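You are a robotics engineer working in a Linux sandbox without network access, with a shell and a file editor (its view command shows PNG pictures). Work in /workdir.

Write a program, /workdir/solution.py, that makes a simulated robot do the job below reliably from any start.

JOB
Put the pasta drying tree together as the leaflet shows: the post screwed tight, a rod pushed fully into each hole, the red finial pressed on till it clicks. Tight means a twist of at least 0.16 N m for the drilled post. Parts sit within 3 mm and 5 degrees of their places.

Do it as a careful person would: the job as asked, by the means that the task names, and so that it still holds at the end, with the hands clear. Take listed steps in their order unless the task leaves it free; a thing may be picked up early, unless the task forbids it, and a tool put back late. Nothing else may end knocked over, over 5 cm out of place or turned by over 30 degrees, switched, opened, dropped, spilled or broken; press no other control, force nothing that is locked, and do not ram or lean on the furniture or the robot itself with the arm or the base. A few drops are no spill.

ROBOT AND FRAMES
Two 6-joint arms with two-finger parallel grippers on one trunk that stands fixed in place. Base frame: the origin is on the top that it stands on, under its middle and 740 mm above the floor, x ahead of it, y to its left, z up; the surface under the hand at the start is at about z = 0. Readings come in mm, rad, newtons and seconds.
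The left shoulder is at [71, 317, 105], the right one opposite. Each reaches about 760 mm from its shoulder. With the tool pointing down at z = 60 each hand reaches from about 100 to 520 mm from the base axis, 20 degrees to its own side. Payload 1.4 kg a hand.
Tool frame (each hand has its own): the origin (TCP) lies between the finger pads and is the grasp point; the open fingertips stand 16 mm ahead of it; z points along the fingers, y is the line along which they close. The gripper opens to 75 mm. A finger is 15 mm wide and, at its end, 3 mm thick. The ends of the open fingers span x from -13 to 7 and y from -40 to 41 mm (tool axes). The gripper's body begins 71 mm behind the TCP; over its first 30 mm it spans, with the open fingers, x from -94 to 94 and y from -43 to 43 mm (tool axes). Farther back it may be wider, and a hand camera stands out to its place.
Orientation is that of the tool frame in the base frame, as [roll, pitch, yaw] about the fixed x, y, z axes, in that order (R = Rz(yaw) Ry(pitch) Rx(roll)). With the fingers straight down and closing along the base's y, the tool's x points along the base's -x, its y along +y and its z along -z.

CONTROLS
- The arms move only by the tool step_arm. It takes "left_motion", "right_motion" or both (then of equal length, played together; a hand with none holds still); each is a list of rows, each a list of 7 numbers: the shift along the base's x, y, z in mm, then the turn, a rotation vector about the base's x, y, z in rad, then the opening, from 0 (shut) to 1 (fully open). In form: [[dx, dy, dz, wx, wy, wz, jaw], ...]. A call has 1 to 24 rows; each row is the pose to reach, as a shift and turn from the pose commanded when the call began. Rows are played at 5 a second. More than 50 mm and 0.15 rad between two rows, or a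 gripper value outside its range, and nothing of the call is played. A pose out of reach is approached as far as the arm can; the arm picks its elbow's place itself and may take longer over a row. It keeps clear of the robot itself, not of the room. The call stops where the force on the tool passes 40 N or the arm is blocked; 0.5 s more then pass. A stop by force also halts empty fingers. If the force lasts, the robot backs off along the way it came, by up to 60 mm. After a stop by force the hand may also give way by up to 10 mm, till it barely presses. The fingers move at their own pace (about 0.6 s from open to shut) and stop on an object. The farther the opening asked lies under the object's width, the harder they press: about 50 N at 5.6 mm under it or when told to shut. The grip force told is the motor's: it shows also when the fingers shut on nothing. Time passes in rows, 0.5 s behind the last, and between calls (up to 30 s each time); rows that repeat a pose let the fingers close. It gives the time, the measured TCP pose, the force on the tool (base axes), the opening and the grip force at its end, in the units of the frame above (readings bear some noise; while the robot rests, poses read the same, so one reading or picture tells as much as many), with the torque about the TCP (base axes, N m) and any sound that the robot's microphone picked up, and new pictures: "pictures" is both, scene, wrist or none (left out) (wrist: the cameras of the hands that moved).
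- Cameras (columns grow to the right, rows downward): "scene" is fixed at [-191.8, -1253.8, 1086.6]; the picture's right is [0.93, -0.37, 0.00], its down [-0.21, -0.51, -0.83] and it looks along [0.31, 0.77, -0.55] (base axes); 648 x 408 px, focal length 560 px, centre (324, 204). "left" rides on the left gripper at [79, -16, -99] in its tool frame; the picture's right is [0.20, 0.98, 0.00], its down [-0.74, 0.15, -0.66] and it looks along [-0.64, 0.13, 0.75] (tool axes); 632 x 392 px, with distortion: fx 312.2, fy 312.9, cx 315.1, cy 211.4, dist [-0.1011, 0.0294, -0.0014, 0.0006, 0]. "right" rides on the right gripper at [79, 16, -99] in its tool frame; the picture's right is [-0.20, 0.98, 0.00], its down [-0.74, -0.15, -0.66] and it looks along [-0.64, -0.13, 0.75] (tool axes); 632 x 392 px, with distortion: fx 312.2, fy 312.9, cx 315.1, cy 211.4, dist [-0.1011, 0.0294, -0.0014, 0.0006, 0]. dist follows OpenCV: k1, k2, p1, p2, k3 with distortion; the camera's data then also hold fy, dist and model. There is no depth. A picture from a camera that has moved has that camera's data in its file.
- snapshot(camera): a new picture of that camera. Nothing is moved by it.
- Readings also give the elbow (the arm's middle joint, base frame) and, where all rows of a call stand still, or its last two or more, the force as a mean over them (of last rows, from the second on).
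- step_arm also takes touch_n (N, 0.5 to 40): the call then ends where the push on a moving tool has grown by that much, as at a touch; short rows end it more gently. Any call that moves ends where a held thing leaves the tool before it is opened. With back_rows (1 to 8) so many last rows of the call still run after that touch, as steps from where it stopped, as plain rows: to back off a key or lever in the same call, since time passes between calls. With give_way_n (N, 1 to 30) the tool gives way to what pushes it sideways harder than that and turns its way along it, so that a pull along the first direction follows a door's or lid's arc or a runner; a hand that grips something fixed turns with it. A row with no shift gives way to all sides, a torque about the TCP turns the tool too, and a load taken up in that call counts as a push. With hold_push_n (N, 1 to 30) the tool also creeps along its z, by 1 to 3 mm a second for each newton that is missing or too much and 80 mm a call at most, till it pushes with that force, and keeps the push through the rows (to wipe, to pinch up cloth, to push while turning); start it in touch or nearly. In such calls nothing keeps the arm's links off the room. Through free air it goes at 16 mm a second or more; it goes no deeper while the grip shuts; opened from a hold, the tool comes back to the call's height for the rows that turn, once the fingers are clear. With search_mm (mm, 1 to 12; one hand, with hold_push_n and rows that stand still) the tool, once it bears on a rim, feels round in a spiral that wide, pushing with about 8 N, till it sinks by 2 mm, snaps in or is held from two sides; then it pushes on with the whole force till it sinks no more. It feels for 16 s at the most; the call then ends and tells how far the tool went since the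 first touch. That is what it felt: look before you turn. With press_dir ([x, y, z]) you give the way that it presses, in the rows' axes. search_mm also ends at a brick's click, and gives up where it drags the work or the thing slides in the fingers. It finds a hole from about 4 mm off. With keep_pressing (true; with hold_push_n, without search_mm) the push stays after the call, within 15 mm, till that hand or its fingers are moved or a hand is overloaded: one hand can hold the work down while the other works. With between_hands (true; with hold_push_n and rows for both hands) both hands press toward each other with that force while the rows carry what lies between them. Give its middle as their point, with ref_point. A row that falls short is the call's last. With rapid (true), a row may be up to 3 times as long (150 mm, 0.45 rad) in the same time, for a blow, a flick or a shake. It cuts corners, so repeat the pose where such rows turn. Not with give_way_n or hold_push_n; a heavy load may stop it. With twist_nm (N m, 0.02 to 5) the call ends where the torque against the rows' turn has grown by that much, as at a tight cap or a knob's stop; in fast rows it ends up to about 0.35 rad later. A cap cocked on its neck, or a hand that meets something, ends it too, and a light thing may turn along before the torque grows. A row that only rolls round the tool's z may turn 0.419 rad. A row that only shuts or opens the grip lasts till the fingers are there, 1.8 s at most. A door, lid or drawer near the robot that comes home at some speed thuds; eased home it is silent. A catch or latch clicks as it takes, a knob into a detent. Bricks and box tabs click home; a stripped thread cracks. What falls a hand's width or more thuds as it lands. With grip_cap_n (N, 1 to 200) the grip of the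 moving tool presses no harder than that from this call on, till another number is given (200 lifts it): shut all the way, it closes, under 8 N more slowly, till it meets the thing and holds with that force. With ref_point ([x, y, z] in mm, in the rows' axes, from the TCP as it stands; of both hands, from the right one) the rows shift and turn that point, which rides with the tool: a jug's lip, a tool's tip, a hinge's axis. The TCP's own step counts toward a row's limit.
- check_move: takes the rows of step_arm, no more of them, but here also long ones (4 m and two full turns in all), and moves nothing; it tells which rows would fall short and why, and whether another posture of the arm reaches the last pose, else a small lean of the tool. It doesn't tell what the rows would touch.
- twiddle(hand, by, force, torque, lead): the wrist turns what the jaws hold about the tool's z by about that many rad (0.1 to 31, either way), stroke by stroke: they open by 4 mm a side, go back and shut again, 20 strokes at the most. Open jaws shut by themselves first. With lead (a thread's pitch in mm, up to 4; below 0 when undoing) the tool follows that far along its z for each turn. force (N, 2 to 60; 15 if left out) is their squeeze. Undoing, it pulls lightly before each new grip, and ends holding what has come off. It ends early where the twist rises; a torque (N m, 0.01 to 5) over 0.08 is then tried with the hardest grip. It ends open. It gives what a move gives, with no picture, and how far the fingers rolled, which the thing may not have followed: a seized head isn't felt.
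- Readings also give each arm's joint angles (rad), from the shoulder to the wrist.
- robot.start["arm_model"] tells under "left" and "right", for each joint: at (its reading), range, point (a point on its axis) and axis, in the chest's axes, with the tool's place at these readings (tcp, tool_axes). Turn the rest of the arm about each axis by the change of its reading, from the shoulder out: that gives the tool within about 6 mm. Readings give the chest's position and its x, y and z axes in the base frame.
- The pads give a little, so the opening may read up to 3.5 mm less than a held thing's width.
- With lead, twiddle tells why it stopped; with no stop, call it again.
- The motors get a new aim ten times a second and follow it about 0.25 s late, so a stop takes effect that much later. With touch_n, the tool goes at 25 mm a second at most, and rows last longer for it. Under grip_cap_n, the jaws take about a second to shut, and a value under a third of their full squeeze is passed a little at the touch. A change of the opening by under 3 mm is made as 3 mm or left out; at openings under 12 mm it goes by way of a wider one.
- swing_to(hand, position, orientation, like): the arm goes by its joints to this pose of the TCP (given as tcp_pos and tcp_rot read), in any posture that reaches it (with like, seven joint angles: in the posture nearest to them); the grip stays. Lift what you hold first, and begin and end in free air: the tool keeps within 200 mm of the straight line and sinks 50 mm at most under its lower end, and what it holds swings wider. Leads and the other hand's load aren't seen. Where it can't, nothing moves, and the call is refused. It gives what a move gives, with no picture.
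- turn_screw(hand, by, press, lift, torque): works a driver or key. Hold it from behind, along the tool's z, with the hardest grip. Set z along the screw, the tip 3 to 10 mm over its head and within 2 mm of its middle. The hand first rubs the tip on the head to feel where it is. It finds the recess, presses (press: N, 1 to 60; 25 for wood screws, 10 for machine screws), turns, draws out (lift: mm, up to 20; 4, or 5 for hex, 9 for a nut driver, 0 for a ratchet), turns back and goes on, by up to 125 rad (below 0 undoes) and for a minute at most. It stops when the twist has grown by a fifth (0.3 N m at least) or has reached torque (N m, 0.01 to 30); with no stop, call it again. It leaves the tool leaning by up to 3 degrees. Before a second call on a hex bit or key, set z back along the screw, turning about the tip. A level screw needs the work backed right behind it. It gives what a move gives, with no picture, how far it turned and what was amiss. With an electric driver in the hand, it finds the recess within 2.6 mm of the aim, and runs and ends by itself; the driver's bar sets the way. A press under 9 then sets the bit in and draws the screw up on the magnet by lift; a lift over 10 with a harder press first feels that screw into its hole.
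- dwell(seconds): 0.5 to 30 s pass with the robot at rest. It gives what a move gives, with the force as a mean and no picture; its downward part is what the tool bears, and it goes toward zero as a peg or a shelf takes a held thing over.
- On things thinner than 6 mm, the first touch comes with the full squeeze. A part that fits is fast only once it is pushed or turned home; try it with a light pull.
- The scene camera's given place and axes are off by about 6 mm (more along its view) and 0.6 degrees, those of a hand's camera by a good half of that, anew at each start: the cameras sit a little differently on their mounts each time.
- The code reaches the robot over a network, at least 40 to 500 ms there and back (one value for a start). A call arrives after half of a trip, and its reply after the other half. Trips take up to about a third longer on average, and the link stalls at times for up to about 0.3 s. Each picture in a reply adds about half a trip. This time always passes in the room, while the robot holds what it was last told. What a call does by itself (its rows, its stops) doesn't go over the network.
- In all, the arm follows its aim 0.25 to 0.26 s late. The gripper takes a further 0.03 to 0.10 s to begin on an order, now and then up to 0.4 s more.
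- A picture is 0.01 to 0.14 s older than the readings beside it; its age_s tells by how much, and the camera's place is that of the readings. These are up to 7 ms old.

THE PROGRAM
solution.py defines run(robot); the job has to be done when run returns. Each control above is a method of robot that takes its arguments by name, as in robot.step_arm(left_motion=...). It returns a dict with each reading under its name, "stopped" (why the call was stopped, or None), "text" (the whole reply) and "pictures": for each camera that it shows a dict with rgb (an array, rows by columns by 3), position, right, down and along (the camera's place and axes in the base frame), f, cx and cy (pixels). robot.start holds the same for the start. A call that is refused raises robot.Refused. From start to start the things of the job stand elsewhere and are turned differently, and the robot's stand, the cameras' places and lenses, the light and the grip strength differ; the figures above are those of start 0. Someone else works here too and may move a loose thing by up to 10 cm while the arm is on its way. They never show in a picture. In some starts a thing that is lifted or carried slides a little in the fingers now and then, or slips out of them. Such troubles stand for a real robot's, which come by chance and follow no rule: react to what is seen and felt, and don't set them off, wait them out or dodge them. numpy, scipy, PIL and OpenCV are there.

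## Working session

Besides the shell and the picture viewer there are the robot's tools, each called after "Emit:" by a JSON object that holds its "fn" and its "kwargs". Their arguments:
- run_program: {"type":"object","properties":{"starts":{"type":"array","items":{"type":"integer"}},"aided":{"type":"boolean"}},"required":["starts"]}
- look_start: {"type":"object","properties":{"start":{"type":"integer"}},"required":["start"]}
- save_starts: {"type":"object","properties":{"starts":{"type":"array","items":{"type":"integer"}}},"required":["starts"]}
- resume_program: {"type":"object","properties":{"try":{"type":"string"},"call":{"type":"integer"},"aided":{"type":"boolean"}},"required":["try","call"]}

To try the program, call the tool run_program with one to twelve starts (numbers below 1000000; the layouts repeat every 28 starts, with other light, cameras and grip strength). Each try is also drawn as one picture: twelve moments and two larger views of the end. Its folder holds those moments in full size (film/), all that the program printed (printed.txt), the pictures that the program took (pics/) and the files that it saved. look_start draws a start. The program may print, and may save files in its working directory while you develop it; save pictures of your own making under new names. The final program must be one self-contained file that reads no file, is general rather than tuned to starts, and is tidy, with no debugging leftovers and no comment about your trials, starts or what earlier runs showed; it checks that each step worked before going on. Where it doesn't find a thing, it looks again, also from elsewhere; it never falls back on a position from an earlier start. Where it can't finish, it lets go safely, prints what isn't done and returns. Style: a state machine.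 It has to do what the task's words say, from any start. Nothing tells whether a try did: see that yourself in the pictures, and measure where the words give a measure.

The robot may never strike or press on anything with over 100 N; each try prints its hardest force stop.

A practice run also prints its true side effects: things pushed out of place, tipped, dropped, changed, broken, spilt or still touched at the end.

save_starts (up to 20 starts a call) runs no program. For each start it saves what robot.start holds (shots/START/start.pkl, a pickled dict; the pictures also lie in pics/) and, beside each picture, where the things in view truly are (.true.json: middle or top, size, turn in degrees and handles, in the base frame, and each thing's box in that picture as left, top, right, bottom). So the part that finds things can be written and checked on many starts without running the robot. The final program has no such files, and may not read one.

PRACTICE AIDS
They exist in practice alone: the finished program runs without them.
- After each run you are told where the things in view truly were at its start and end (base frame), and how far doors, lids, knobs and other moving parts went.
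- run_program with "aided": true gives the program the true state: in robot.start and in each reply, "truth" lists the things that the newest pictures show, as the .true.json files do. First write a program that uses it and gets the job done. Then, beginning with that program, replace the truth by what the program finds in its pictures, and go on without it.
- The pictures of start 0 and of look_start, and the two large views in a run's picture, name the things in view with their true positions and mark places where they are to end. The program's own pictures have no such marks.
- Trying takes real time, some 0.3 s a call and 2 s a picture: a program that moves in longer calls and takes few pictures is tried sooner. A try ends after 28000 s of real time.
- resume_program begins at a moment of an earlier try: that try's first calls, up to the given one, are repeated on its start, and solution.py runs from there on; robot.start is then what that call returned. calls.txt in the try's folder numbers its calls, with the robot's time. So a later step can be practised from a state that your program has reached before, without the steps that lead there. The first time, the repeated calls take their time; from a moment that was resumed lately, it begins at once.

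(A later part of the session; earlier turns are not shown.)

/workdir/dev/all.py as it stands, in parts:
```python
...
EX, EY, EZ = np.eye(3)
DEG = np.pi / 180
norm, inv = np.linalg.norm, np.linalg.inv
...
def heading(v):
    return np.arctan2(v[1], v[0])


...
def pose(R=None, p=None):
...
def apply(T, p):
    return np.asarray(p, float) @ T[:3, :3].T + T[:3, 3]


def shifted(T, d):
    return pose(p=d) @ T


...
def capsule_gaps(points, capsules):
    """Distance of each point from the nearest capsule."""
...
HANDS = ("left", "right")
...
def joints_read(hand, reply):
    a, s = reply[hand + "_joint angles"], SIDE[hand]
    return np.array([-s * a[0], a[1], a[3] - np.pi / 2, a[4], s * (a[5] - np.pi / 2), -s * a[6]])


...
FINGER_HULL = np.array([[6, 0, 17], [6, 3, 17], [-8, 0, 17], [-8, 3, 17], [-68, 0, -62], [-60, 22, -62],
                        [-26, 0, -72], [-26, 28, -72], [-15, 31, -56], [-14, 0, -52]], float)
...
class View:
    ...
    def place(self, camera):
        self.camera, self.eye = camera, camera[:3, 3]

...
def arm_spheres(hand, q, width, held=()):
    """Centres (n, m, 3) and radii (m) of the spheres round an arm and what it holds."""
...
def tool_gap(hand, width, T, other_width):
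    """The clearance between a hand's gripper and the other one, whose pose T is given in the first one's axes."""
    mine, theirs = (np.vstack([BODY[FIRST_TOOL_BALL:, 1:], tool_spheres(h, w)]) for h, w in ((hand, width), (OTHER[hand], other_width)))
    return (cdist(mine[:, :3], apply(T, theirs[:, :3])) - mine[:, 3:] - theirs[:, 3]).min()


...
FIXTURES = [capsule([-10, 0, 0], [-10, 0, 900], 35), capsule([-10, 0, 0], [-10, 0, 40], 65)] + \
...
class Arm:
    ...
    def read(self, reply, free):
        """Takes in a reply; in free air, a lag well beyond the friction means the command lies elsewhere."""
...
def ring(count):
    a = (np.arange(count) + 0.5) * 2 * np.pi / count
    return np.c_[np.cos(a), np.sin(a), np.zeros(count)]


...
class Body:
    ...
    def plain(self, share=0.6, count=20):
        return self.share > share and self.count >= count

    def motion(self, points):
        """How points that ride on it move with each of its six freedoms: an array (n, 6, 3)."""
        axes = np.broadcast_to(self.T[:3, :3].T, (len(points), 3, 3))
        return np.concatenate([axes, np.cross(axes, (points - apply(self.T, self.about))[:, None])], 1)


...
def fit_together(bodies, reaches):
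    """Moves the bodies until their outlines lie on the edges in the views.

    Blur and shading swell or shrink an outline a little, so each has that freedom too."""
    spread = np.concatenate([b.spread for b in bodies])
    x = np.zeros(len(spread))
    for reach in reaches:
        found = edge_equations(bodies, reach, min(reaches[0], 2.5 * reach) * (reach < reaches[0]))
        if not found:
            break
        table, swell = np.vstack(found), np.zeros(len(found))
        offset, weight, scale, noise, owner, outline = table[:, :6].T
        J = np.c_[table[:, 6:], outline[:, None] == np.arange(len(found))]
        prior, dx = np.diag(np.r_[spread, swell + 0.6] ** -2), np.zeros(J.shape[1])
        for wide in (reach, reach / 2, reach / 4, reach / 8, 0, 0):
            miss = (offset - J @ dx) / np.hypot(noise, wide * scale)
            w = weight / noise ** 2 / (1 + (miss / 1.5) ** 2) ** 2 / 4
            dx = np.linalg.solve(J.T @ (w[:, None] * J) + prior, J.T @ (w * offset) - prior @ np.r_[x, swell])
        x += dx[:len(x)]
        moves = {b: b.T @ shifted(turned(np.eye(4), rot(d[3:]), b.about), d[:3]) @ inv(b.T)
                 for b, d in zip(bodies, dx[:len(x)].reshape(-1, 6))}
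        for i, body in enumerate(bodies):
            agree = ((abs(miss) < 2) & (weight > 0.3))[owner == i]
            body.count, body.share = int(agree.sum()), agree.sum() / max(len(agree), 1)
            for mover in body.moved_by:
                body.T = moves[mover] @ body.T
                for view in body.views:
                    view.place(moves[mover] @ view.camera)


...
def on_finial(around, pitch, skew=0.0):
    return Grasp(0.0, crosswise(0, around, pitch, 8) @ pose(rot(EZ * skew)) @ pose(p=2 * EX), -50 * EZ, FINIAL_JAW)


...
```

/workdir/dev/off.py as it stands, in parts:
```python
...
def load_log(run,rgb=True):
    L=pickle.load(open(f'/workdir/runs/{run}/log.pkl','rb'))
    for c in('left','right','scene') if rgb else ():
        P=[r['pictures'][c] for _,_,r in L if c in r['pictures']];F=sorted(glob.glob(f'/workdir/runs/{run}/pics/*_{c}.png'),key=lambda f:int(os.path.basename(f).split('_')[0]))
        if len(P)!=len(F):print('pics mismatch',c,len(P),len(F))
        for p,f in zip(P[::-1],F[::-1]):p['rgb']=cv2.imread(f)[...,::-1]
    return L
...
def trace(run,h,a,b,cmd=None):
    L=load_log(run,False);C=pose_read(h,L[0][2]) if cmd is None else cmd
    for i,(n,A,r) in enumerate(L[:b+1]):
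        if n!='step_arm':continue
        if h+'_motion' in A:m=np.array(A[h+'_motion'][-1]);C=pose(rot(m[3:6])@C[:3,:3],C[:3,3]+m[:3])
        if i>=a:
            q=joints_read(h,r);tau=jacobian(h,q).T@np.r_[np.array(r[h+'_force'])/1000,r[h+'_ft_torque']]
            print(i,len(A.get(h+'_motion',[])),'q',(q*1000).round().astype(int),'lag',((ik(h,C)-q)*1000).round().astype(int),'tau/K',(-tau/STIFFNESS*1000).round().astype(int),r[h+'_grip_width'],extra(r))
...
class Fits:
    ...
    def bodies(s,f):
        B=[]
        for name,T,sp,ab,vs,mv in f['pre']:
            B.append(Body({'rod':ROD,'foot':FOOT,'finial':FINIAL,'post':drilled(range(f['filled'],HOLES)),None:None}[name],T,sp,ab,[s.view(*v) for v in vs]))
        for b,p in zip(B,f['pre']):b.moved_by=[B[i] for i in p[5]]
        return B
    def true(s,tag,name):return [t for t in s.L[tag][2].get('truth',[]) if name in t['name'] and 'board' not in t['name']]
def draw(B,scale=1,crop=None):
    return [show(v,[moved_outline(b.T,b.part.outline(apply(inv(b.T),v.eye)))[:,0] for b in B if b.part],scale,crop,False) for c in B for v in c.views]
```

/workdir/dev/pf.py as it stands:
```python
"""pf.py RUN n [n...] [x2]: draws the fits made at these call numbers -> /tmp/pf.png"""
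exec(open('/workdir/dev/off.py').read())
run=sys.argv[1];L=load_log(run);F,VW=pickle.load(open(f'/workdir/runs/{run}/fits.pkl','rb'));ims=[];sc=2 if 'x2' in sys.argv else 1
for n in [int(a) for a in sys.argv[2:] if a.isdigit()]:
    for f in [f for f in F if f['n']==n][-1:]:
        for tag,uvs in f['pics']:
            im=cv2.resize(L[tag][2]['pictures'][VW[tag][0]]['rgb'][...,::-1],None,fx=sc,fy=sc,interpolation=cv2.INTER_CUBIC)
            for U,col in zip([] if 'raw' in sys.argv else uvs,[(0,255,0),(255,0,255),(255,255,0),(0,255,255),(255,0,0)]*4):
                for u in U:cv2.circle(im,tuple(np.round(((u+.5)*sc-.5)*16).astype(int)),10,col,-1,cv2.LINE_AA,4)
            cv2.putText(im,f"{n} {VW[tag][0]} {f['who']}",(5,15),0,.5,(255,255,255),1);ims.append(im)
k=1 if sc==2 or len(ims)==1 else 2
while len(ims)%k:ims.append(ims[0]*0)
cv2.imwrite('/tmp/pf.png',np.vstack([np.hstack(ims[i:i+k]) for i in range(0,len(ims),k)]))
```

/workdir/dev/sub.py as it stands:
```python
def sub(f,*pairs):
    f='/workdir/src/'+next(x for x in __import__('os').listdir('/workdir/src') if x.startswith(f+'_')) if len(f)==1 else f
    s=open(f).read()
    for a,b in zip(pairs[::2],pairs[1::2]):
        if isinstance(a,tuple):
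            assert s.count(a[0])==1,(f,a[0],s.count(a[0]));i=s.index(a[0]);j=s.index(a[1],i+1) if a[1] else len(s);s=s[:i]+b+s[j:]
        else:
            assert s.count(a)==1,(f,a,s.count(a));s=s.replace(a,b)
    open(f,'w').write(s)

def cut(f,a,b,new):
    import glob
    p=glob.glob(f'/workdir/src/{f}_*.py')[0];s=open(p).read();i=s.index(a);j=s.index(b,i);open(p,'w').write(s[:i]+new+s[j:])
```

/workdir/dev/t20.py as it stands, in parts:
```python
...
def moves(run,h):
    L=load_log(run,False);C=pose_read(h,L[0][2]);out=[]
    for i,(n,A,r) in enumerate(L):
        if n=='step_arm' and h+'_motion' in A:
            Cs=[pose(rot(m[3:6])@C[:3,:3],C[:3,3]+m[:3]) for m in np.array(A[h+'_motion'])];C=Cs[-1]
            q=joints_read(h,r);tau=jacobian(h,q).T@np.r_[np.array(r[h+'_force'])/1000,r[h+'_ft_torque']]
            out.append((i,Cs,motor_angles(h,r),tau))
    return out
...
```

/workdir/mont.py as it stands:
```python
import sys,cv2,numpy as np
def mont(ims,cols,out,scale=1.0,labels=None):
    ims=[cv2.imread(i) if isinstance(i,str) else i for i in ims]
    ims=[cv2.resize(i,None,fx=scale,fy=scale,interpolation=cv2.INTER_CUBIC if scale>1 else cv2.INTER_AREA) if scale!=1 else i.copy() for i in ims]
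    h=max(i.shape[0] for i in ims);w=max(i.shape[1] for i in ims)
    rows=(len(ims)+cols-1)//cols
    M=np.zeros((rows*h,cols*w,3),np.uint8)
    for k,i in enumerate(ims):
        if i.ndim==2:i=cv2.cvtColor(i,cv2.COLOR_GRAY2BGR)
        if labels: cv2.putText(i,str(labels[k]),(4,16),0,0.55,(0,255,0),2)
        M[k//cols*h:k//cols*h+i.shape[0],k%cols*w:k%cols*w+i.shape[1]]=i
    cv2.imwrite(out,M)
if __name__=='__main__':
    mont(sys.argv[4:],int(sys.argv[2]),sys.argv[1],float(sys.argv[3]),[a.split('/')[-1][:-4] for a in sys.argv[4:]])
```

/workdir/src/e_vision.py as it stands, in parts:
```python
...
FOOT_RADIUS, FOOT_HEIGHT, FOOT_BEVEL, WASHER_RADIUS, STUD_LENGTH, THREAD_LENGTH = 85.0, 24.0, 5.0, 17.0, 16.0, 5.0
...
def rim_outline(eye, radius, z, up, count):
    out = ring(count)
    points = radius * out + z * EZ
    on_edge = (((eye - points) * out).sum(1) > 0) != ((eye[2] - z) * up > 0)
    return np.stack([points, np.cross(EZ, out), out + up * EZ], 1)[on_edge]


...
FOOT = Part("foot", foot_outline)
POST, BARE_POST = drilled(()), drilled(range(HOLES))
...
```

```bash
cd /workdir && cat > dev/t33.py <<'E'
exec(open('dev/off.py').read())
print(FINGER_HULL)
for M in ([[.41,-.52,.75,-32.5],[-.83,.14,.55,-23.2],[-.39,-.84,-.37,19.0]],[[.25,-.48,.84,-33.8],[-.97,-.1,.22,-12.3],[-.02,-.87,-.49,24.0]]):
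    T=np.vstack([M,[0,0,0,1]])
    print([ (d,round(tool_gap('left',33.4,T@pose(p=d*EZ),58),1)) for d in range(-20,36,5)])
E
python3 dev/t33.py; ./o 030_start17 | tail -40
```

```text
[[  6.   0.  17.]
 [  6.   3.  17.]
 [ -8.   0.  17.]
 [ -8.   3.  17.]
 [-68.   0. -62.]
 [-60.  22. -62.]
 [-26.   0. -72.]
 [-26.  28. -72.]
 [-15.  31. -56.]
 [-14.   0. -52.]]
[(-20, np.float64(14.9)), (-15, np.float64(11.1)), (-10, np.float64(7.6)), (-5, np.float64(4.9)), (0, np.float64(3.1)), (5, np.float64(2.6)), (10, np.float64(3.5)), (15, np.float64(5.5)), (20, np.float64(6.5)), (25, np.float64(5.3)), (30, np.float64(1.8)), (35, np.float64(-1.7))]
[(-20, np.float64(20.3)), (-15, np.float64(15.9)), (-10, np.float64(11.7)), (-5, np.float64(7.9)), (0, np.float64(4.6)), (5, np.float64(2.1)), (10, np.float64(0.8)), (15, np.float64(1.0)), (20, np.float64(1.6)), (25, np.float64(1.1)), (30, np.float64(1.4)), (35, np.float64(-1.7))]
 push 8:4 11:4 14:4 17:6 20:10 20:12 23:17 23:22 23:26 23:31 23:32 26:32
 rod 411 2 needed 20 of 31.15 proud [0 0.7] 0.9 [(0.2)]
> check_rod 411 t841 r1140
 fit 431 see_tree post 0.62/34 [5.2 0.9 -0.2] foot 0.00/0 [4.8 0.9 -0.2]
 off464 [-0.1,0,2.2]:-4.14 [-0.3,0,-0.3]:-4.3 [-0.2,0,0.4]:2.01
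 push 8:3 17:6 17:9 20:18 20:23 20:28 20:31 23:31 26:31
 rod 479 3 needed 20 of 27.47 proud [1.3 2.2] 0.9 [(0.1)]
> check_rod 479 t986 r1423
 off517 [-0.3,0,-1.4]:-4.47 [-0,0,0.6]:2.9
 push 8:4 17:8 17:10 20:15 20:19 20:23 20:27 20:31 20:31 23:31 26:31
 rod 534 4 needed 20 of 28.7 proud [1.1 0.4] 0.9 [(-0)]
> check_rod 534 t1102 r1685
 off633 [-1.1,0.1,0.7]:-6.07 [-0.1,0,0.7]:1.11 [0.1,-0,0.8]:1.46 [0.2,-0,0.8]:1.46 [-0.2,0,0.6]:-4.11 [0.3,-0,0.7]:0.88 [0.7,-0.1,0.5]:1.28 [0.6,-0.1,0.4]:1.5 [-0.2,0,-2.7]:-3.59 [0.3,-0,-0.1]:-4.91 [0,-0,0.8]:0.85 [0.2,-0,0.5]:1.24 [0.2,-0,0.4]:1.14 [0.3,-0,0
 push 8:3 17:6 17:8 20:13 20:18 20:23 20:27 20:30 20:30 23:30 26:30
 rod 654 5 needed 20 of 28.49 proud [2.4 0.5 2.4] 0.4 [(0.8)]
 TROUBLE 654 the rod stands out []
> check_rod 654 t1326 r2348
 push 8:29 22:28 25:28 28:28 28:28
 rod 677 5 needed 25 of 28.43 proud [4.3 -0.7 1.9] 0.4 [(-0.2)]
> check_rod 677 t1375 r2489
 off717 [-0,0,1.1]:-5.65 [0,-0,0.4]:0.93 [0.6,-0,-0]:2.26
 push 8:4 22:19 22:27 22:33 22:33 25:32 28:33
 rod 734 6 needed 22 of 28.61 proud [0 3.5 1.5] 1.3 [(-0)]
> check_rod 734 t1492 r2799
 off781 [0.1,-0,1.2]:-4.54 [0.4,-0,0.4]:2.31
 push 8:3 19:14 19:21 19:27 19:31 19:31 22:31 25:31
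 rod 795 7 needed 19 of 28.53 proud [1.3 0.5] 0.9 [(-0)]
> check_rod 795 t1618 r3129
 off849 [-0.3,0,-2.5]:-2.99 [-0.1,-0,2.1]:-4.9 [-0.9,-0,-0.3]:-4.3 [-0.5,-0,0.2]:2.57
 push 8:3 16:5 19:10 19:15 19:19 19:24 19:29 19:31 22:31 25:32
 rod 865 8 needed 19 of 28.72 proud [0.5 1.3] 0.9 [(1)]
> check_rod 865 t1760 r3500
 finial [690.6 411.2 11.6] tilt 98.82 [(nial [693 400 18] 18 101)]
 TROUBLE 889 the left arm finds no way [(fetch_finial 2408) (pick 1682) (go 1585) (follow 673)]
 finial [690.1 410 11] tilt 99.5 [(nial [693 400 18] 18 101)]
 TROUBLE 933 the right hand missed the finial [(pass_finial 2424) (hand_over 1746) (g 2645) (close_on 1633)]
 TROUBLE 950 the right hand missed the finial [(pass_finial 2424) (hand_over 1746) (g 2645) (close_on 1633)]

> pass_finial 950 t1966 r3803
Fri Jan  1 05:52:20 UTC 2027
```

```bash
cd /workdir && cat > dev/t33.py <<'E'
exec(open('dev/off.py').read())
def room(grip,grasp,w=33.4):
    return min([tool_gap('left', w + eased, grip @ grasp.T @ pose(p=t * grasp.back), width)
       for eased, t, width in [(0, 0, w), (14, 0, w)]+[(0,t,grasp.jaw) for t in np.linspace(0,1,8)]])
P=np.arange(-180,180,15)
print('     ',' '.join('%4d'%p for p in P))
for gp in np.arange(-180,180,20):
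    grip=inv(on_finial(0,gp*DEG).T)
    print('%4d '%gp,' '.join('%4.0f'%max(room(grip,on_finial(a*DEG,p*DEG)) for a in (-120,-110,-100,-90,-80,-70,-60,60,70,80,90,100,110,120)) for p in P))
E
python3 dev/t33.py; python3 dev/pf.py 030_start17 931 948 2>&1 | tail -3
```

```text
      -180 -165 -150 -135 -120 -105  -90  -75  -60  -45  -30  -15    0   15   30   45   60   75   90  105  120  135  150  165
-180   -11  -12  -12  -12   -6   -7  -14  -12  -10  -11   -9   -6   -4    0    3    5    5    6    4    2   -1   -5   -8   -9
-160   -11  -17  -16  -19  -23  -23  -19  -16  -14  -11   -7   -1    4    9    9    8    8    8    8    6    3    0   -3  -10
-140   -11  -14  -25  -34  -39  -39  -26  -24  -11   -9    1    4    6    8    9    9   10    9    7    7    5    4    1   -3
-120    -4  -12  -26  -40  -45  -44  -35  -26  -17  -10   -3    5    6    7    9   10   10    9    7    7    5    5    3    2
-100    -6  -18  -26  -36  -45  -45  -34  -22  -12   -6    2    4    5    7    9    8    8    8    7    6    4    4    1    1
 -80   -11  -13  -20  -27  -33  -35  -24  -17  -19   -9   -5   -1    2    5    7    7    7    7    5    3    1   -2   -3   -9
 -60   -11  -16  -14  -16  -24  -33  -22  -21  -23  -13   -9   -8   -5    1    2    5    6    5    3    1   -5   -6   -9  -11
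 -40   -11  -11  -11   -9  -18  -24  -11  -12  -10  -11  -10   -9  -10   -5   -2    1    3    2   -1   -3   -7  -10  -10  -10
 -20    -7   -7   -3   -0   -1   -4    1   -3   -7   -7   -9   -9  -10  -10   -9   -3   -2   -0   -2   -9   -9   -9   -9   -9
   0    -4    0    3    5    5    6    4    2   -1   -5   -8   -9  -11  -12  -12  -12   -6   -7  -14  -12  -10  -11   -9   -6
  20     4    9    9    8    8    8    8    6    3    0   -3  -10  -11  -17  -16  -19  -23  -23  -19  -16  -14  -11   -7   -1
  40     6    8    9    9   10    9    7    7    5    4    1   -3  -11  -14  -25  -34  -39  -39  -26  -24  -11   -9    1    4
  60     6    7    9   10   10    9    7    7    5    5    3    2   -4  -12  -26  -40  -45  -44  -35  -26  -17  -10   -3    5
  80     5    7    9    8    8    8    7    6    4    4    1    1   -6  -18  -26  -36  -45  -45  -34  -22  -12   -6    2    4
 100     2    5    7    7    7    7    5    3    1   -2   -3   -9  -11  -13  -20  -27  -33  -35  -24  -17  -19   -9   -5   -1
 120    -5    1    2    5    6    5    3    1   -5   -6   -9  -11  -11  -16  -14  -16  -24  -33  -22  -21  -23  -13   -9   -8
 140   -10   -5   -2    1    3    2   -1   -3   -7  -10  -10  -10  -11  -11  -11   -9  -18  -24  -11  -12  -10  -11  -10   -9
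 160   -10  -10   -9   -3   -2   -0   -2   -9   -9   -9   -9   -9   -7   -7   -3   -0   -1   -4    1   -3   -7   -7   -9   -9
```

```bash
cd /workdir && ./o 030_start0 | cut -c1-220 | head -70; ./o 030_start7 | cut -c1-220 | head -50
```

```text
== runs/030_start0
 found True True 9 [3824 3156]
> survey 54 t68 r92
 off76 [0,-0,-0.]:-4.98 [-3.5,0.8,0]:15.47 [-3.7,-0.1,0]:15.03
 TROUBLE 85 the foot isnt where it was [(set_post 2131) (enter 1779) (offset 1764) (measure 2119)]
 TROUBLE 99 the foot isnt where it was [(set_post 2131) (enter 1769) (measure 2119)]
 off128 [-0.6,-1.1,0]:-4.82 [1.5,-0.6,-0]:1.32 [1.6,-0.3,-0]:1.42 [1.5,-0.9,-0]:0.97 [0.5,0.5,-0]:-4.69 [1,-2.9,-0]:7.07 [0.1,0.4,-0]:11.84
 grain -1 0.32 0.32 0.09
 grain 2 0.29 0.28 0.06
 fit 153 see_tree post 0.73/35 [1.5 0.2 -0] foot 0.00/0 [1.5 0.1 -0]
 grain 2 0.46 0.43 0.24
 grain 4 0.45 0.29 0.11
 grain 0 0.26 0.26 0.21
 grain 4 0.24 0.23 0.06
 grain 11 0.39 0.2 0.19
 STOP 207 [left hand out of reach approached as far as the arm can: row 3 (row 3: joint 4 at its end (1 is at the shoulder); short by 3 mm and 0.017 rad)]
 TROUBLE 207 a move ended early (out of reach) [(screw_post 2170) (g 2645) (stroke 1947) (lean 704) (play 659)]
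> screw_post 207 t380 r487
 screwed 1320.91 16 gap -0.4 ([297 272 20] -150) ([297 272 168] -121)
 screwed 1359.5 76 gap -0.12 ([285 288 20] 134) ([285 288 168] 155)
> screw_post 267 t521 r638
 STOP 286 [right hand out of reach approached as far as the arm can: row 4 (row 4: the arm would meet the other arm; short by 4 mm and 0 rad)]
 TROUBLE 286 a move ended early (out of reach) [(turn_tree 2203) (shift_tree 1954) (stand_aside 1589) (go 1575) (withdraw 1660) (follow 674) (play 659)]
 STOP 289 [right hand out of reach approached as far as the arm can: row 3 (row 3: the arm would meet the other arm; short by 9 mm and 0.07 rad)]
 TROUBLE 289 a move ended early (out of reach) [(recover 2537) (free_hands 2524) (withdraw 1660) (follow 674) (play 659)]
 STOP 290 [right hand out of reach approached as far as the arm can: row 9 (row 9: the arm is stretched; short by 3 mm and 0.017 rad)]
 TROUBLE 290 a move ended early (out of reach) [(recover 2537) (free_hands 2515) (relax 707) (lean 704) (play 659)]

> recover 290 t580 r700
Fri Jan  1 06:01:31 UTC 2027
== runs/030_start7
 found True True 9 [3041 4365]
> survey 54 t74 r94
 off80 [-0,-3,0.]:-2.09 [-0.6,2.9,0]:-4.79 [-0.2,-1,0]:-2.86 [-0.2,0.1,0]:7.66
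 screwed 1440.07 25 gap 0.27 ([203 -109 20] -40) ([203 -109 168] -134)
 grain 65 0.6 0.04 0.57
 screwed 1472.47 65 gap -4.66 ([184 -103 20] -107) ([184 -103 168] 160)
> screw_post 222 t471 r540
 fit 248 see_tree post 0.67/62 [2 -1.8 0] foot 0.00/0 [2 -1.9 0]
 fit 248 see_tree post 0.60/53 [-2.6 -1.1 0.9] foot 0.00/0 [-2.6 -1.1 0.9]
 fit 250 see_tree post 0.67/63 [-0.2 0.9 2.3] foot 0.00/0 [-0.4 1 2.3]
 fit 256 see_tree post 0.66/59 [-5.3 1.9 -0.8] foot 0.00/0 [-4.9 1.6 -0.8]
 fit 256 see_tree post 0.56/49 [-3.1 -4.2 4.4] foot 0.00/0 [-2.9 -4.5 4.4]
 fit 258 see_tree post 0.69/64 [0.3 -1.6 4.1] foot 0.00/0 [0 -1.4 4.2]
 fit 272 see_tree post 0.52/51 [-0.3 1.2 0.2] foot 0.00/0 [-0 1 0.2]
 fit 272 see_tree post 0.55/51 [-5.9 -0.5 1.4] foot 0.00/0 [-6 -0.1 1.4]
 fit 274 see_tree post 0.54/48 [2.6 -2.2 -0.6] foot 0.00/0 [2.1 -1.3 -0.6]
 TROUBLE 274 the tree isnt where it was [(turn_tree 2203) (shift_tree 1955) (g 2645) (stroke 1942) (grip_post 1899) (see_tree 1877)]
 fit 291 see_tree post 0.54/50 [-6.2 -2.7 3.7] foot 0.00/0 [-5.7 -3.2 3.7]
 fit 291 see_tree post 0.65/56 [-4.4 -2.8 3.3] foot 0.00/0 [-4.4 -2.7 3.3]
 fit 293 see_tree post 0.57/52 [-1.7 -3.3 1.7] foot 0.00/0 [-2 -2.6 1.7]
 fit 299 see_tree post 0.60/55 [-1.5 1 -0.6] foot 0.00/0 [-1.8 1.4 -0.6]
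 fit 299 see_tree post 0.65/62 [3 3.3 -2.7] foot 0.00/0 [2.3 3.8 -2.7]
 fit 301 see_tree post 0.65/60 [7.8 -2.1 -4.9] foot 0.00/0 [7.4 -1.7 -4.9]
 fit 307 see_tree post 0.62/56 [-4.3 -1.3 2.5] foot 0.00/0 [-4.5 -1 2.5]
 fit 307 see_tree post 0.70/67 [3.4 4.1 -5.1] foot 0.00/0 [3.2 4.3 -5.1]
 fit 309 see_tree post 0.51/39 [5.2 -8.6 -0.9] foot 0.00/0 [4.9 -7.8 -0.9]
 TROUBLE 309 the tree isnt where it was [(turn_tree 2203) (shift_tree 1955) (g 2645) (stroke 1942) (grip_post 1899) (see_tree 1877)]
 fit 317 see_tree post 0.74/210 [1.1 -1.7 -2.1] foot 1.00/50 [0.8 -1.6 -2.1]
 fit 345 hand_over rod 0.54/48 [-0.5 -5.5 1.4]
 TROUBLE 345 the rod isnt seen in the right hand [(pass_rod 2246) (hand_over 1744)]

> pass_rod 345 t728 r820
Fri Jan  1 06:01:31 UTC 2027
```

```bash
cd /workdir && python3 - <<'E'
exec(open('dev/sub.py').read())
sub('e','''    def motion(self, points):''','''    def move(self, M):
        self.T = M @ self.T
        for view in self.views:
            view.place(M @ view.camera)

    def motion(self, points):''',
'''                body.T = moves[mover] @ body.T
                for view in body.views:
                    view.place(moves[mover] @ view.camera)
''','''                body.move(moves[mover])


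def fit_widely(bodies, reaches, shifts):
    """Fits from one shifted start after another till the first body agrees well; the best fit stays."""
    starts, root, results = [body.T for body in bodies], bodies[0].moved_by[-1], []
    for shift in [np.zeros(3), *shifts]:
        for body, T in zip(bodies, starts):
            body.move(shifted(T, shift * (root in body.moved_by)) @ inv(body.T))
        fit_together(bodies, reaches)
        results.append([(body.T, body.share, body.count) for body in bodies])
        if bodies[0].plain(0.75):
            break
    for body, (T, share, count) in zip(bodies, max(results, key=lambda result: sum(s * c for _, s, c in result))):
        body.move(T @ inv(body.T))
        body.share, body.count = share, count
''')
E
cat > dev/t34.py <<'E'
exec(open('dev/off.py').read())
S=Fits(sys.argv[1]);ims=[]
for f in S.F:
    if f['who'] in ('see_tree','hand_over') and f['q'][0][0]<0.75:
        B=S.bodies(f);t=time.time();T0=B[0].T
        sh=np.vstack([14*ring(4),26*ring(7)]) if f['who']=='see_tree' else 6*np.vstack([np.eye(3),-np.eye(3)])
        fit_widely(B,f['reaches'],sh)
        print(f['n'],f['who'],'%.2f/%d'%f['q'][0],apply(f['T'][0],B[0].about),'-> %.2f/%d'%(B[0].share,B[0].count),apply(B[0].T,B[0].about),round(heading(B[0].T[:3,0])/DEG),'%.1fs'%(time.time()-t),[(t['centre'],t.get('yaw'),t.get('tilt')) for t in S.true(f['pics'][0][0],'post')])
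        if str(f['n']) in sys.argv[2:]: ims+=draw(B)[-1:];sys.argv.remove(str(f['n']))
if ims: cv2.imwrite('/tmp/a.png',np.vstack([np.hstack(ims[i:i+2]) for i in range(0,len(ims)-1,2)]))
E
python3 dev/t34.py 030_start7 256 274 309 345
```

```text
248 see_tree 0.67/62 [255.7 -96.2 173.7] -> 0.98/79 [ 235.7 -106.1  173.5] 97 0.2s [([235.0, -104.0, 168.0], -171.0, 0)]
248 see_tree 0.60/53 [253.1 -97.3 174.6] -> 0.98/79 [ 235.7 -106.1  173.5] 97 0.1s [([235.0, -104.0, 168.0], -171.0, 0)]
250 see_tree 0.67/63 [252.9 -96.5 176. ] -> 0.95/74 [ 234.6 -106.5  174.4] 97 0.1s [([235.0, -104.0, 168.0], -171.0, 0)]
256 see_tree 0.66/59 [281.4 -89.3 172.6] -> 0.92/71 [ 269.2 -104.   174.2] 100 0.1s [([269.0, -102.0, 168.0], -170.0, 0)]
256 see_tree 0.56/49 [278.3 -93.5 177.8] -> 0.96/74 [ 268.8 -104.6  173.9] 98 0.1s [([269.0, -102.0, 168.0], -170.0, 0)]
258 see_tree 0.69/64 [278.6 -95.1 177.6] -> 0.95/76 [ 268.2 -104.9  173.8] 98 0.1s [([269.0, -102.0, 168.0], -170.0, 0)]
272 see_tree 0.52/51 [321.9 -89.1 173.2] -> 0.97/75 [ 299.7 -104.7  174.5] 97 0.1s [([299.0, -101.0, 168.0], -170.0, 0)]
272 see_tree 0.55/51 [316.  -89.7 174.4] -> 0.97/75 [ 299.9 -104.6  174.5] 97 0.1s [([299.0, -101.0, 168.0], -170.0, 0)]
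274 see_tree 0.54/48 [318.6 -91.8 172.5] -> 0.86/59 [ 299.1 -107.5  172.7] 90 0.3s [([299.0, -101.0, 168.0], -170.0, 0)]
291 see_tree 0.54/50 [318.  -89.8 176.6] -> 0.97/73 [ 299.6 -105.   175. ] 98 0.1s [([299.0, -101.0, 168.0], -171.0, 0)]
291 see_tree 0.65/56 [313.6 -92.6 176.3] -> 0.97/72 [ 299.4 -105.2  174.6] 97 0.1s [([299.0, -101.0, 168.0], -171.0, 0)]
293 see_tree 0.57/52 [311.9 -95.9 174.8] -> 0.91/72 [ 298.7 -105.1  173.7] 97 0.1s [([299.0, -101.0, 168.0], -171.0, 0)]
299 see_tree 0.60/55 [319.6 -96.7 172.4] -> 0.79/64 [ 308.5 -108.7  174.3] 97 0.1s [([307.0, -106.0, 168.0], -163.0, 0)]
299 see_tree 0.65/62 [322.5 -93.4 170.3] -> 0.95/79 [ 305.9 -110.   173. ] 104 0.3s [([307.0, -106.0, 168.0], -163.0, 0)]
301 see_tree 0.65/60 [330.3 -95.5 168.1] -> 0.64/67 [345.2 -86.3 173.2] 85 0.3s [([307.0, -106.0, 168.0], -163.0, 0)]
307 see_tree 0.62/56 [328.3 -99.6 175.4] -> 0.65/66 [340.7 -85.7 173.1] 96 0.3s [([312.0, -114.0, 168.0], -152.0, 0)]
307 see_tree 0.70/67 [331.8 -95.6 167.9] -> 0.70/67 [331.8 -95.6 167.9] 86 0.4s [([312.0, -114.0, 168.0], -152.0, 0)]
309 see_tree 0.51/39 [ 337.  -104.1  172. ] -> 0.65/54 [ 351.3 -102.8  172.3] 85 0.3s [([312.0, -114.0, 168.0], -152.0, 0)]
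317 see_tree 0.74/210 [ 306.  -134.1  171.1] -> 0.74/212 [ 306.  -134.1  171.1] 86 0.7s [([307.0, -126.0, 168.0], -154.0, 0)]
345 hand_over 0.54/48 [410.4  38.8 167.9] -> 0.92/79 [411.2  45.9 165.3] 79 0.1s [([318.0, -89.0, 168.0], -176.0, 0)]
```

View /tmp/a.png

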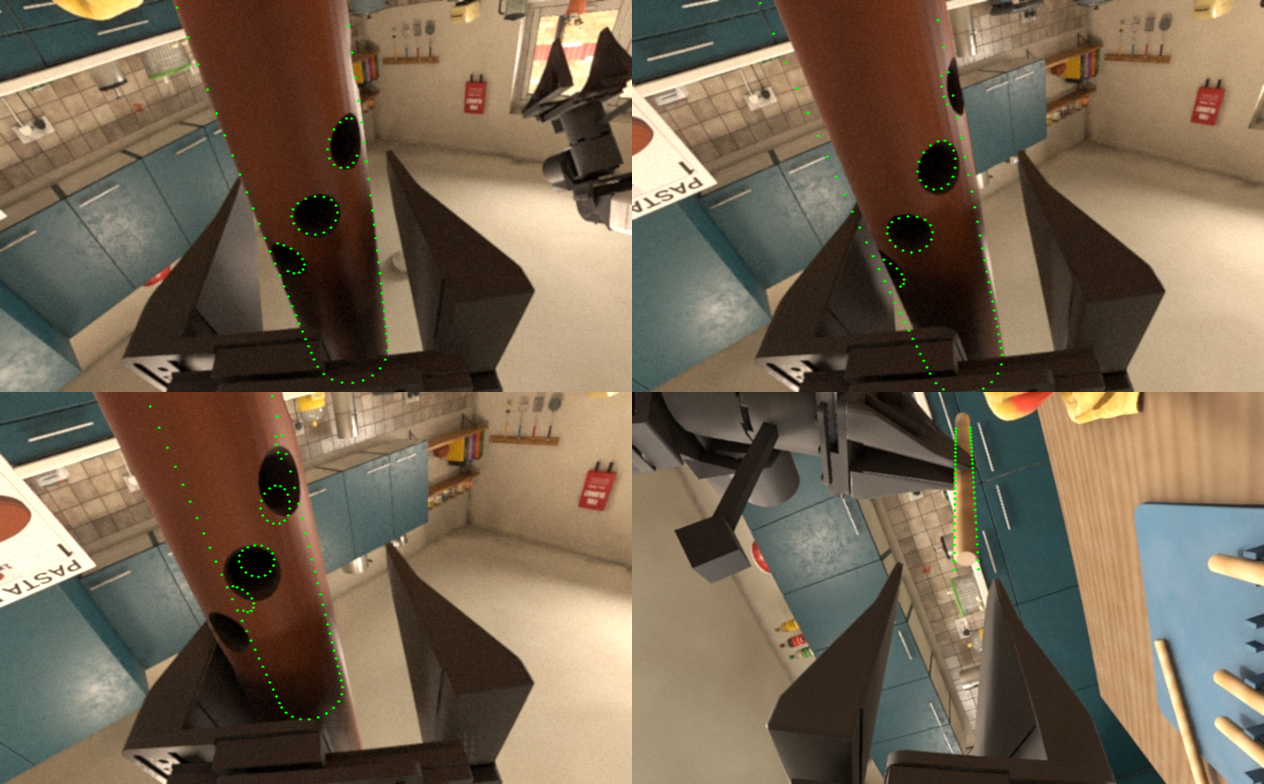

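```bash
cd /workdir && cat > dev/t35.py <<'E'
exec(open('dev/off.py').read())
old=foot_outline
def new(eye):
    return np.vstack([old(eye), rim_outline(eye, FOOT_RADIUS, -FOOT_HEIGHT+float(os.environ.get('B',0)), -1, 60)])
ims=[]
for run in sys.argv[1:]:
  S=Fits(run)
  for f in S.F:
    if f['who']=='measure' and f['pre'][0][0]=='post' and len(f['pics'])==2:
        out=[]
        for o in (old,new):
            FOOT.outline=o;B=S.bodies(f);B[0].part=POST;B=[B[1],B[0]]+B[2:]
            fit_widely(B,f['reaches'],12*ring(5));out+=['%.2f/%d'%(B[0].share,B[0].count),(B[1].T-B[0].T)[:3,3]]
        print(f['n'],'%.2f/%d'%f['q'][1],*out,[t['centre'] for t in S.true(f['pics'][1][0],'post')+S.true(f['pics'][1][0],'foot')])
        if f['q'][1][0]<.5: ims+=draw(B)
if ims: cv2.imwrite('/tmp/a.png',np.vstack([np.hstack(ims[i:i+2]) for i in range(0,len(ims)-1,2)]))
E
sed -i 's/if bodies\[0\].plain(0.75):/if bodies[0].plain(0.88):/' src/e_vision.py; python3 dev/t35.py 030_start0 030_start7 030_start17
```

```text
65 0.90/54 0.90/54 [-2.5  2.2 37.1] 0.87/59 [-2.5  2.3 37. ] [[352.0, 248.0, 206.0], [354.0, 248.0, 20.0]]
70 0.89/51 0.89/51 [ 0.2 -0.  21. ] 0.83/54 [-0.4 -2.  21.9] [[353.0, 246.0, 189.0], [354.0, 248.0, 20.0]]
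73 0.53/20 0.49/22 [-0.2  7.2 -1.9] 0.76/42 [0.  2.5 4.2] [[352.0, 248.0, 173.0], [354.0, 248.0, 21.0]]
76 0.54/20 0.55/22 [ 1.3 -3.8  3.4] 0.69/38 [0.3 2.8 4. ] [[353.0, 248.0, 173.0], [354.0, 248.0, 20.0]]
79 0.44/16 0.60/26 [-1.3  4.9 -0.9] 0.75/41 [0.  1.1 4.9] [[353.0, 248.0, 173.0], [354.0, 248.0, 20.0]]
93 0.34/20 0.88/52 [22.  -8.3 49.6] 0.83/69 [22.  -7.  49.1] [[354.0, 245.0, 217.0], [340.0, 250.0, 20.0]]
105 0.93/54 0.93/54 [ 4.4  0.2 39.6] 0.91/68 [ 4.6  1.2 39. ] [[340.0, 251.0, 207.0], [340.0, 250.0, 20.0]]
109 0.94/51 0.94/51 [-0.4 -1.1 20.8] 0.92/65 [-0.3 -0.4 20.6] [[340.0, 247.0, 189.0], [340.0, 250.0, 20.0]]
112 0.90/47 0.90/47 [ 1.6 -0.6 14.7] 0.88/61 [ 1.8 -0.1 14.6] [[340.0, 247.0, 184.0], [340.0, 250.0, 20.0]]
115 0.94/49 0.94/49 [ 1.7 -0.3 14.6] 0.90/62 [ 1.8  0.1 14.5] [[340.0, 248.0, 184.0], [340.0, 250.0, 20.0]]
118 0.90/47 0.90/47 [ 1.6 -0.9 15. ] 0.88/61 [ 1.9 -0.5 15. ] [[340.0, 248.0, 184.0], [340.0, 250.0, 20.0]]
122 0.95/53 0.95/53 [ 0.7  0.5 20.7] 0.92/67 [ 0.8  1.1 20.5] [[341.0, 249.0, 189.0], [340.0, 250.0, 20.0]]
125 0.74/35 0.83/29 [ -1.7 -10.8  11.5] 0.82/53 [-0.2  1.2  7.5] [[339.0, 250.0, 175.0], [340.0, 250.0, 20.0]]
128 0.79/34 0.77/23 [-0.9 -8.8  8.2] 0.68/44 [0.6 2.4 4. ] [[339.0, 252.0, 173.0], [339.0, 252.0, 20.0]]
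65 0.88/56 0.88/56 [-4.5 -1.8 36.1] 0.88/69 [-4.5 -1.8 36. ] [[266.0, -92.0, 204.0], [269.0, -92.0, 20.0]]
70 0.88/51 0.90/52 [ 1.3 -4.4 17.7] 0.90/66 [ 0.6 -2.6 18.1] [[269.0, -93.0, 186.0], [269.0, -92.0, 20.0]]
73 0.80/47 0.86/51 [ 1.7  0.7 20.5] 0.80/61 [-2.4  5.2 20.1] [[269.0, -91.0, 189.0], [269.0, -92.0, 20.0]]
77 0.88/51 0.93/54 [ 1.1 -2.1 18.5] 0.88/64 [ 0.9 -1.8 18.4] [[270.0, -94.0, 187.0], [269.0, -92.0, 20.0]]
80 0.84/43 0.90/46 [-0.6  0.2  8.5] 0.89/59 [ 0.4 -0.4  7.7] [[269.0, -93.0, 175.0], [269.0, -92.0, 20.0]]
65 0.89/48 0.89/48 [-0.7 -2.7 35.4] 0.86/59 [ 0.1 -3.2 34.4] [[317.0, 214.0, 202.0], [317.0, 214.0, 20.0]]
70 0.78/36 0.83/39 [-0.2 -0.9 19.3] 0.77/46 [-0.7 -0.4 19.6] [[317.0, 214.0, 185.0], [317.0, 214.0, 20.0]]
73 0.96/25 0.96/25 [-2.5  1.4  1.8] 0.86/36 [-3.   1.9  1.9] [[317.0, 213.0, 173.0], [317.0, 213.0, 20.0]]
76 0.96/25 0.96/25 [-2.1  1.2  1.2] 0.88/37 [-3.5  1.9  1.9] [[317.0, 213.0, 173.0], [317.0, 213.0, 20.0]]
```

View /tmp/a.png

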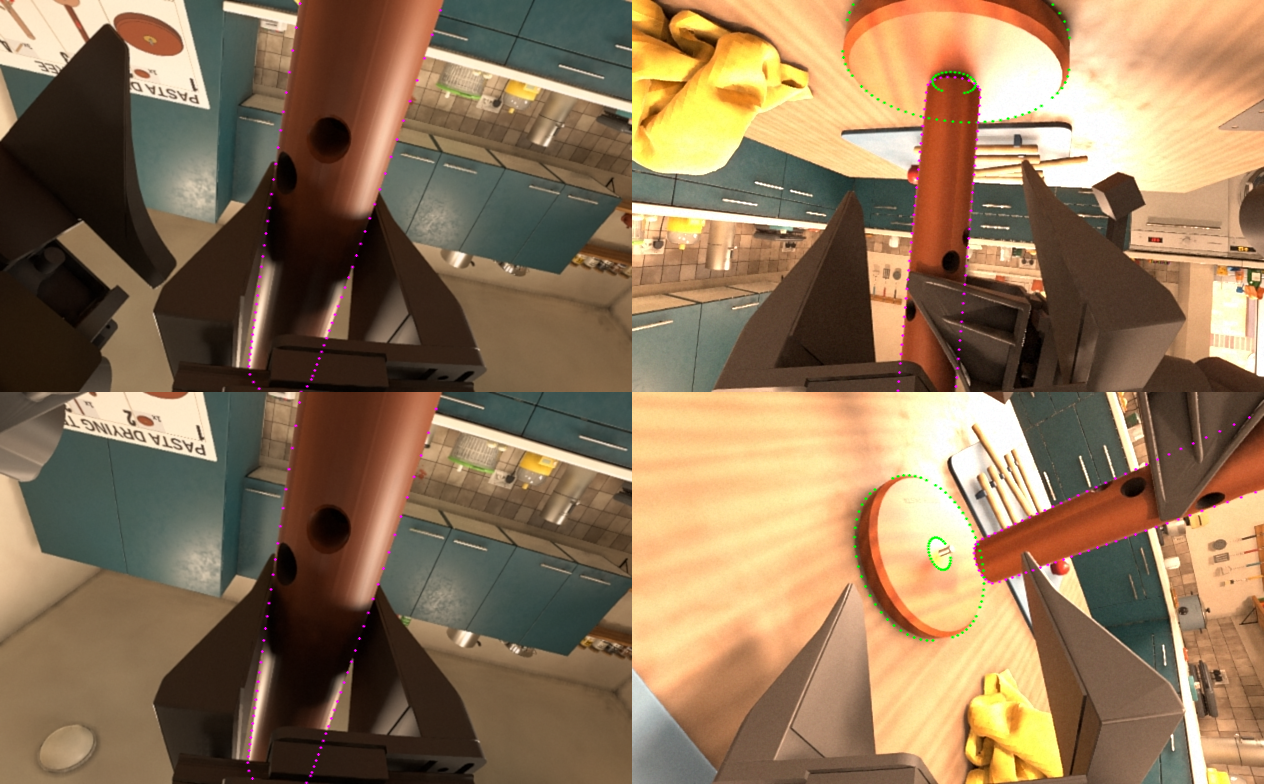

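```bash
cd /workdir && cat > dev/t35.py <<'E'
exec(open('dev/off.py').read())
old=foot_outline
def mk(b,r):
    return lambda eye:np.vstack([old(eye), rim_outline(eye, FOOT_RADIUS-r, -FOOT_HEIGHT+b, -1, 60)])
O=[old,mk(0,0),mk(1,0),mk(2,0),mk(-1,0)]
E=[]
for run in sys.argv[1:]:
  try:S=Fits(run)
  except Exception as e:continue
  for f in S.F:
    if f['who']=='measure' and f['pre'][0][0]=='post' and len(f['pics'])==2 and f['pre'][1][0]=='foot' and len(f['pre'])==4:
        out=[];tr=[t['centre'] for t in S.true(f['pics'][1][0],'post')+S.true(f['pics'][1][0],'foot')]
        if len(tr)<2:continue
        tr=np.subtract(*tr)-[0,0,148]
        for o in O:
            FOOT.outline=o;B=S.bodies(f);B[0].part=POST;B=[B[1],B[0]]+B[2:]
            fit_widely(B,f['reaches'],12*ring(5));d=(B[1].T-B[0].T)[:3,3]-tr;out+=[norm(d[:2]),d[2],B[0].share*10]
        E.append(out+[tr[2]])
E=np.array(E);print(len(E))
for m in (E[:,-1]>12,E[:,-1]<=12):
    print(m.sum(),E[m].mean(0)[:-1].reshape(-1,3).round(2).tolist(),E[m].max(0)[:-1:3])
E
python3 dev/t35.py $(ls runs | grep -E '^0(2[4-9]|30)')
```

```text
60
43 [[2.26, -0.19, 9.27], [2.44, -0.39, 8.87], [2.52, -0.55, 8.9], [2.45, -0.39, 8.76], [2.29, -0.26, 8.86]] [8.7 8.2 9.  9.6 8.3]
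17 [[3.53, -1.54, 8.47], [1.97, -1.41, 8.34], [1.82, -1.64, 8.32], [2.18, -1.6, 8.43], [1.85, -1.6, 8.28]] [10.8  4.   3.3  3.6  3.1]
```

```bash
cd /workdir && cat > dev/t36.py <<'E'
exec(open('dev/off.py').read())
L=load_log('030_start0',False)
np.set_printoptions(precision=2)
for i in range(280,291):
    r=L[i][2]
    if 'left_joint angles' not in r: continue
    q={h:joints_read(h,r) for h in HANDS}
    (a,ra),(b,rb)=[arm_spheres(h,q[h],66) for h in HANDS]
    D=cdist(a[0],b[0])-ra[:,None]-rb
    print(i,L[i][0],q['left'],q['right'],r['right_tcp_pos'],D.min().round(1),np.unravel_index(D.argmin(),D.shape),(capsule_gaps(b[0],FIXTURES[:3])-rb).min().round(1))
E
python3 dev/t36.py | sed 's/np.int64//g'
```

```text
280 step_arm [ 0.71 -0.45  0.13  1.16  0.    0.  ] [ 1.09  0.5  -0.02 -0.42  0.52 -0.01] [270.9, 275.7, 220.2] 100.8 ((30), (44)) 122.8
281 step_arm [ 0.71 -0.45  0.13  1.16  0.    0.  ] [ 1.3   0.47  0.02 -0.42 -0.4   0.1 ] [279.3, 272.9, 218.6] 80.7 ((30), (54)) 67.7
282 step_arm [ 0.71 -0.45  0.13  1.16  0.    0.  ] [ 1.43  0.75 -0.49  0.01 -1.14  0.36] [288.9, 265.4, 213.2] 35.8 ((2), (13)) 34.4
283 step_arm [ 0.71 -0.45  0.13  1.16  0.    0.  ] [ 1.42  0.76 -0.51  0.03 -1.14  0.36] [290.1, 267.1, 211.9] 36.2 ((2), (13)) 34.7
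284 step_arm [ 0.71 -0.45  0.13  1.16  0.    0.  ] [ 1.42  0.76 -0.51  0.03 -1.14  0.36] [290.1, 267.1, 211.9] 36.2 ((2), (13)) 34.7
286 step_arm [ 0.71 -0.45  0.13  1.16  0.01  0.  ] [ 1.51  0.67 -0.4   0.08 -1.17  0.43] [239.2, 258.6, 215.4] 7.9 ((2), (13)) 9.2
287 step_arm [ 0.71 -0.45  0.13  1.16  0.01  0.  ] [ 1.5   0.67 -0.43  0.1  -1.17  0.43] [243.2, 259.1, 219.0] 10.4 ((3), (13)) 11.6
288 step_arm [ 0.71 -0.45  0.13  1.16  0.01  0.  ] [ 1.5   0.67 -0.43  0.1  -1.17  0.43] [243.3, 259.1, 219.0] 10.4 ((3), (13)) 11.6
289 step_arm [ 0.71 -0.45  0.13  1.16  0.01  0.  ] [ 1.51  0.64 -0.36  0.07 -1.1   0.4 ] [235.2, 260.8, 213.7] 11.0 ((3), (12)) 9.2
290 step_arm [ 0.71 -0.45  0.13  1.16  0.01  0.  ] [ 1.47  1.09 -1.21  0.62 -1.31  0.56] [275.5, 274.4, 215.1] 10.0 ((2), (13)) 22.6
```

```bash
cd /workdir && cat > dev/t36.py <<'E'
exec(open('dev/off.py').read())
extra=lambda r:''
trace('030_start0','right',280,290)
trace('030_start17','right',395,405)
E
python3 dev/t36.py
```

```text
280 18 q [1086  499  -21 -419  517  -12] lag [   2  -46  -13 -100  -28  -10] tau/K [ 24 -30   8  20 111   3] 41.2 
281 18 q [1304  473   16 -422 -399   98] lag [  1 -13 -32 -64 -24  -3] tau/K [  1 -22 -19 -59  -4  -4] 41.2 
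282 18 q [ 1426   749  -492    10 -1141   356] lag [  1  -5 -36 -11 -43   1] tau/K [  25  -15  -26 -105   99   22] 41.2 
283 7 q [ 1424   761  -515    33 -1138   361] lag [-2  5 -6 12  4 -3] tau/K [  7  -3  -6 -22  35   9] 41.2 
284 3 q [ 1424   761  -515    33 -1138   361] lag [-2  5 -6 12  4 -3] tau/K [  3   1  -3 -15  27   5] 66.3 
286 4 q [ 1511   668  -403    84 -1173   433] lag [ 12 -33  31   6  -6  14] tau/K [ -28   -7   25  148 -186  -59] 66.3 
287 5 q [ 1504   674  -430   105 -1167   431] lag [ 2 12 -9 17 -1  3] tau/K [ 13  -3 -19 -94  96  24] 66.3 
288 3 q [ 1504   674  -430   105 -1167   431] lag [ 2 12 -9 17 -1  3] tau/K [ 23  -2 -19 -97 118  31] 66.3 
289 8 q [ 1510   639  -361    70 -1098   400] lag [  28 -281  358 -176  312  -84] tau/K [-12 -12  -1  17 -54 -18] 66.3 
290 14 q [ 1468  1091 -1206   625 -1314   559] lag [  35 -424  795 -514  190 -154] tau/K [  18    3   -9 -128  132   45] 66.3 
395 5 q [  517   143   960 -1045   812  1604] lag [ 43   1 -14 -15 -12   5] tau/K [ 40   7 -10   1  15  -6] 10.8 
396 5 q [  525   143   960 -1047   803  1604] lag [ 47   3 -20 -13  -6   5] tau/K [ 39   6 -22 -13 -25   2] 10.8 
397 5 q [  539   147   960 -1054   784  1604] lag [ 48   5 -26  -9   5   5] tau/K [ 33  11 -22   6 -39   3] 10.8 
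398 5 q [  546   147   960 -1054   773  1606] lag [ 51   9 -35  -4   6   3] tau/K [ 46   8 -27  -3 -27  13] 10.8 
399 5 q [  564   152   949 -1047   756  1606] lag [ 48   9 -32  -8  17   2] tau/K [ 41  10 -29  -3 -41  15] 10.8 
400 5 q [  576   161   939 -1045   744  1606] lag [ 51  12 -36  -9  14   2] tau/K [ 38   7 -31 -11 -48  14] 10.8 
401 5 q [  586   169   927 -1044   735  1606] lag [ 53  14 -35  -9  11   2] tau/K [ 39   8 -31  -9 -48  15] 10.8 
402 5 q [  599   178   916 -1040   721  1606] lag [ 51  13 -35 -11  14   3] tau/K [ 42   9 -30  -5 -41  15] 10.8 
403 5 q [  602   182   911 -1040   719  1606] lag [ 59  17 -44  -6   5   3] tau/K [ 47  14 -34   4 -58  11] 10.8 
404 5 q [  604   183   911 -1042   718  1606] lag [ 70  21 -52  -4   1   3] tau/K [ 55  20 -42   9 -81   6] 10.8 
405 14 q [  597   187   909 -1044   719  1602] lag [  2 -11   7  -3  -5   3] tau/K [  1  -4   5 -10  23  -4] 10.8 
```

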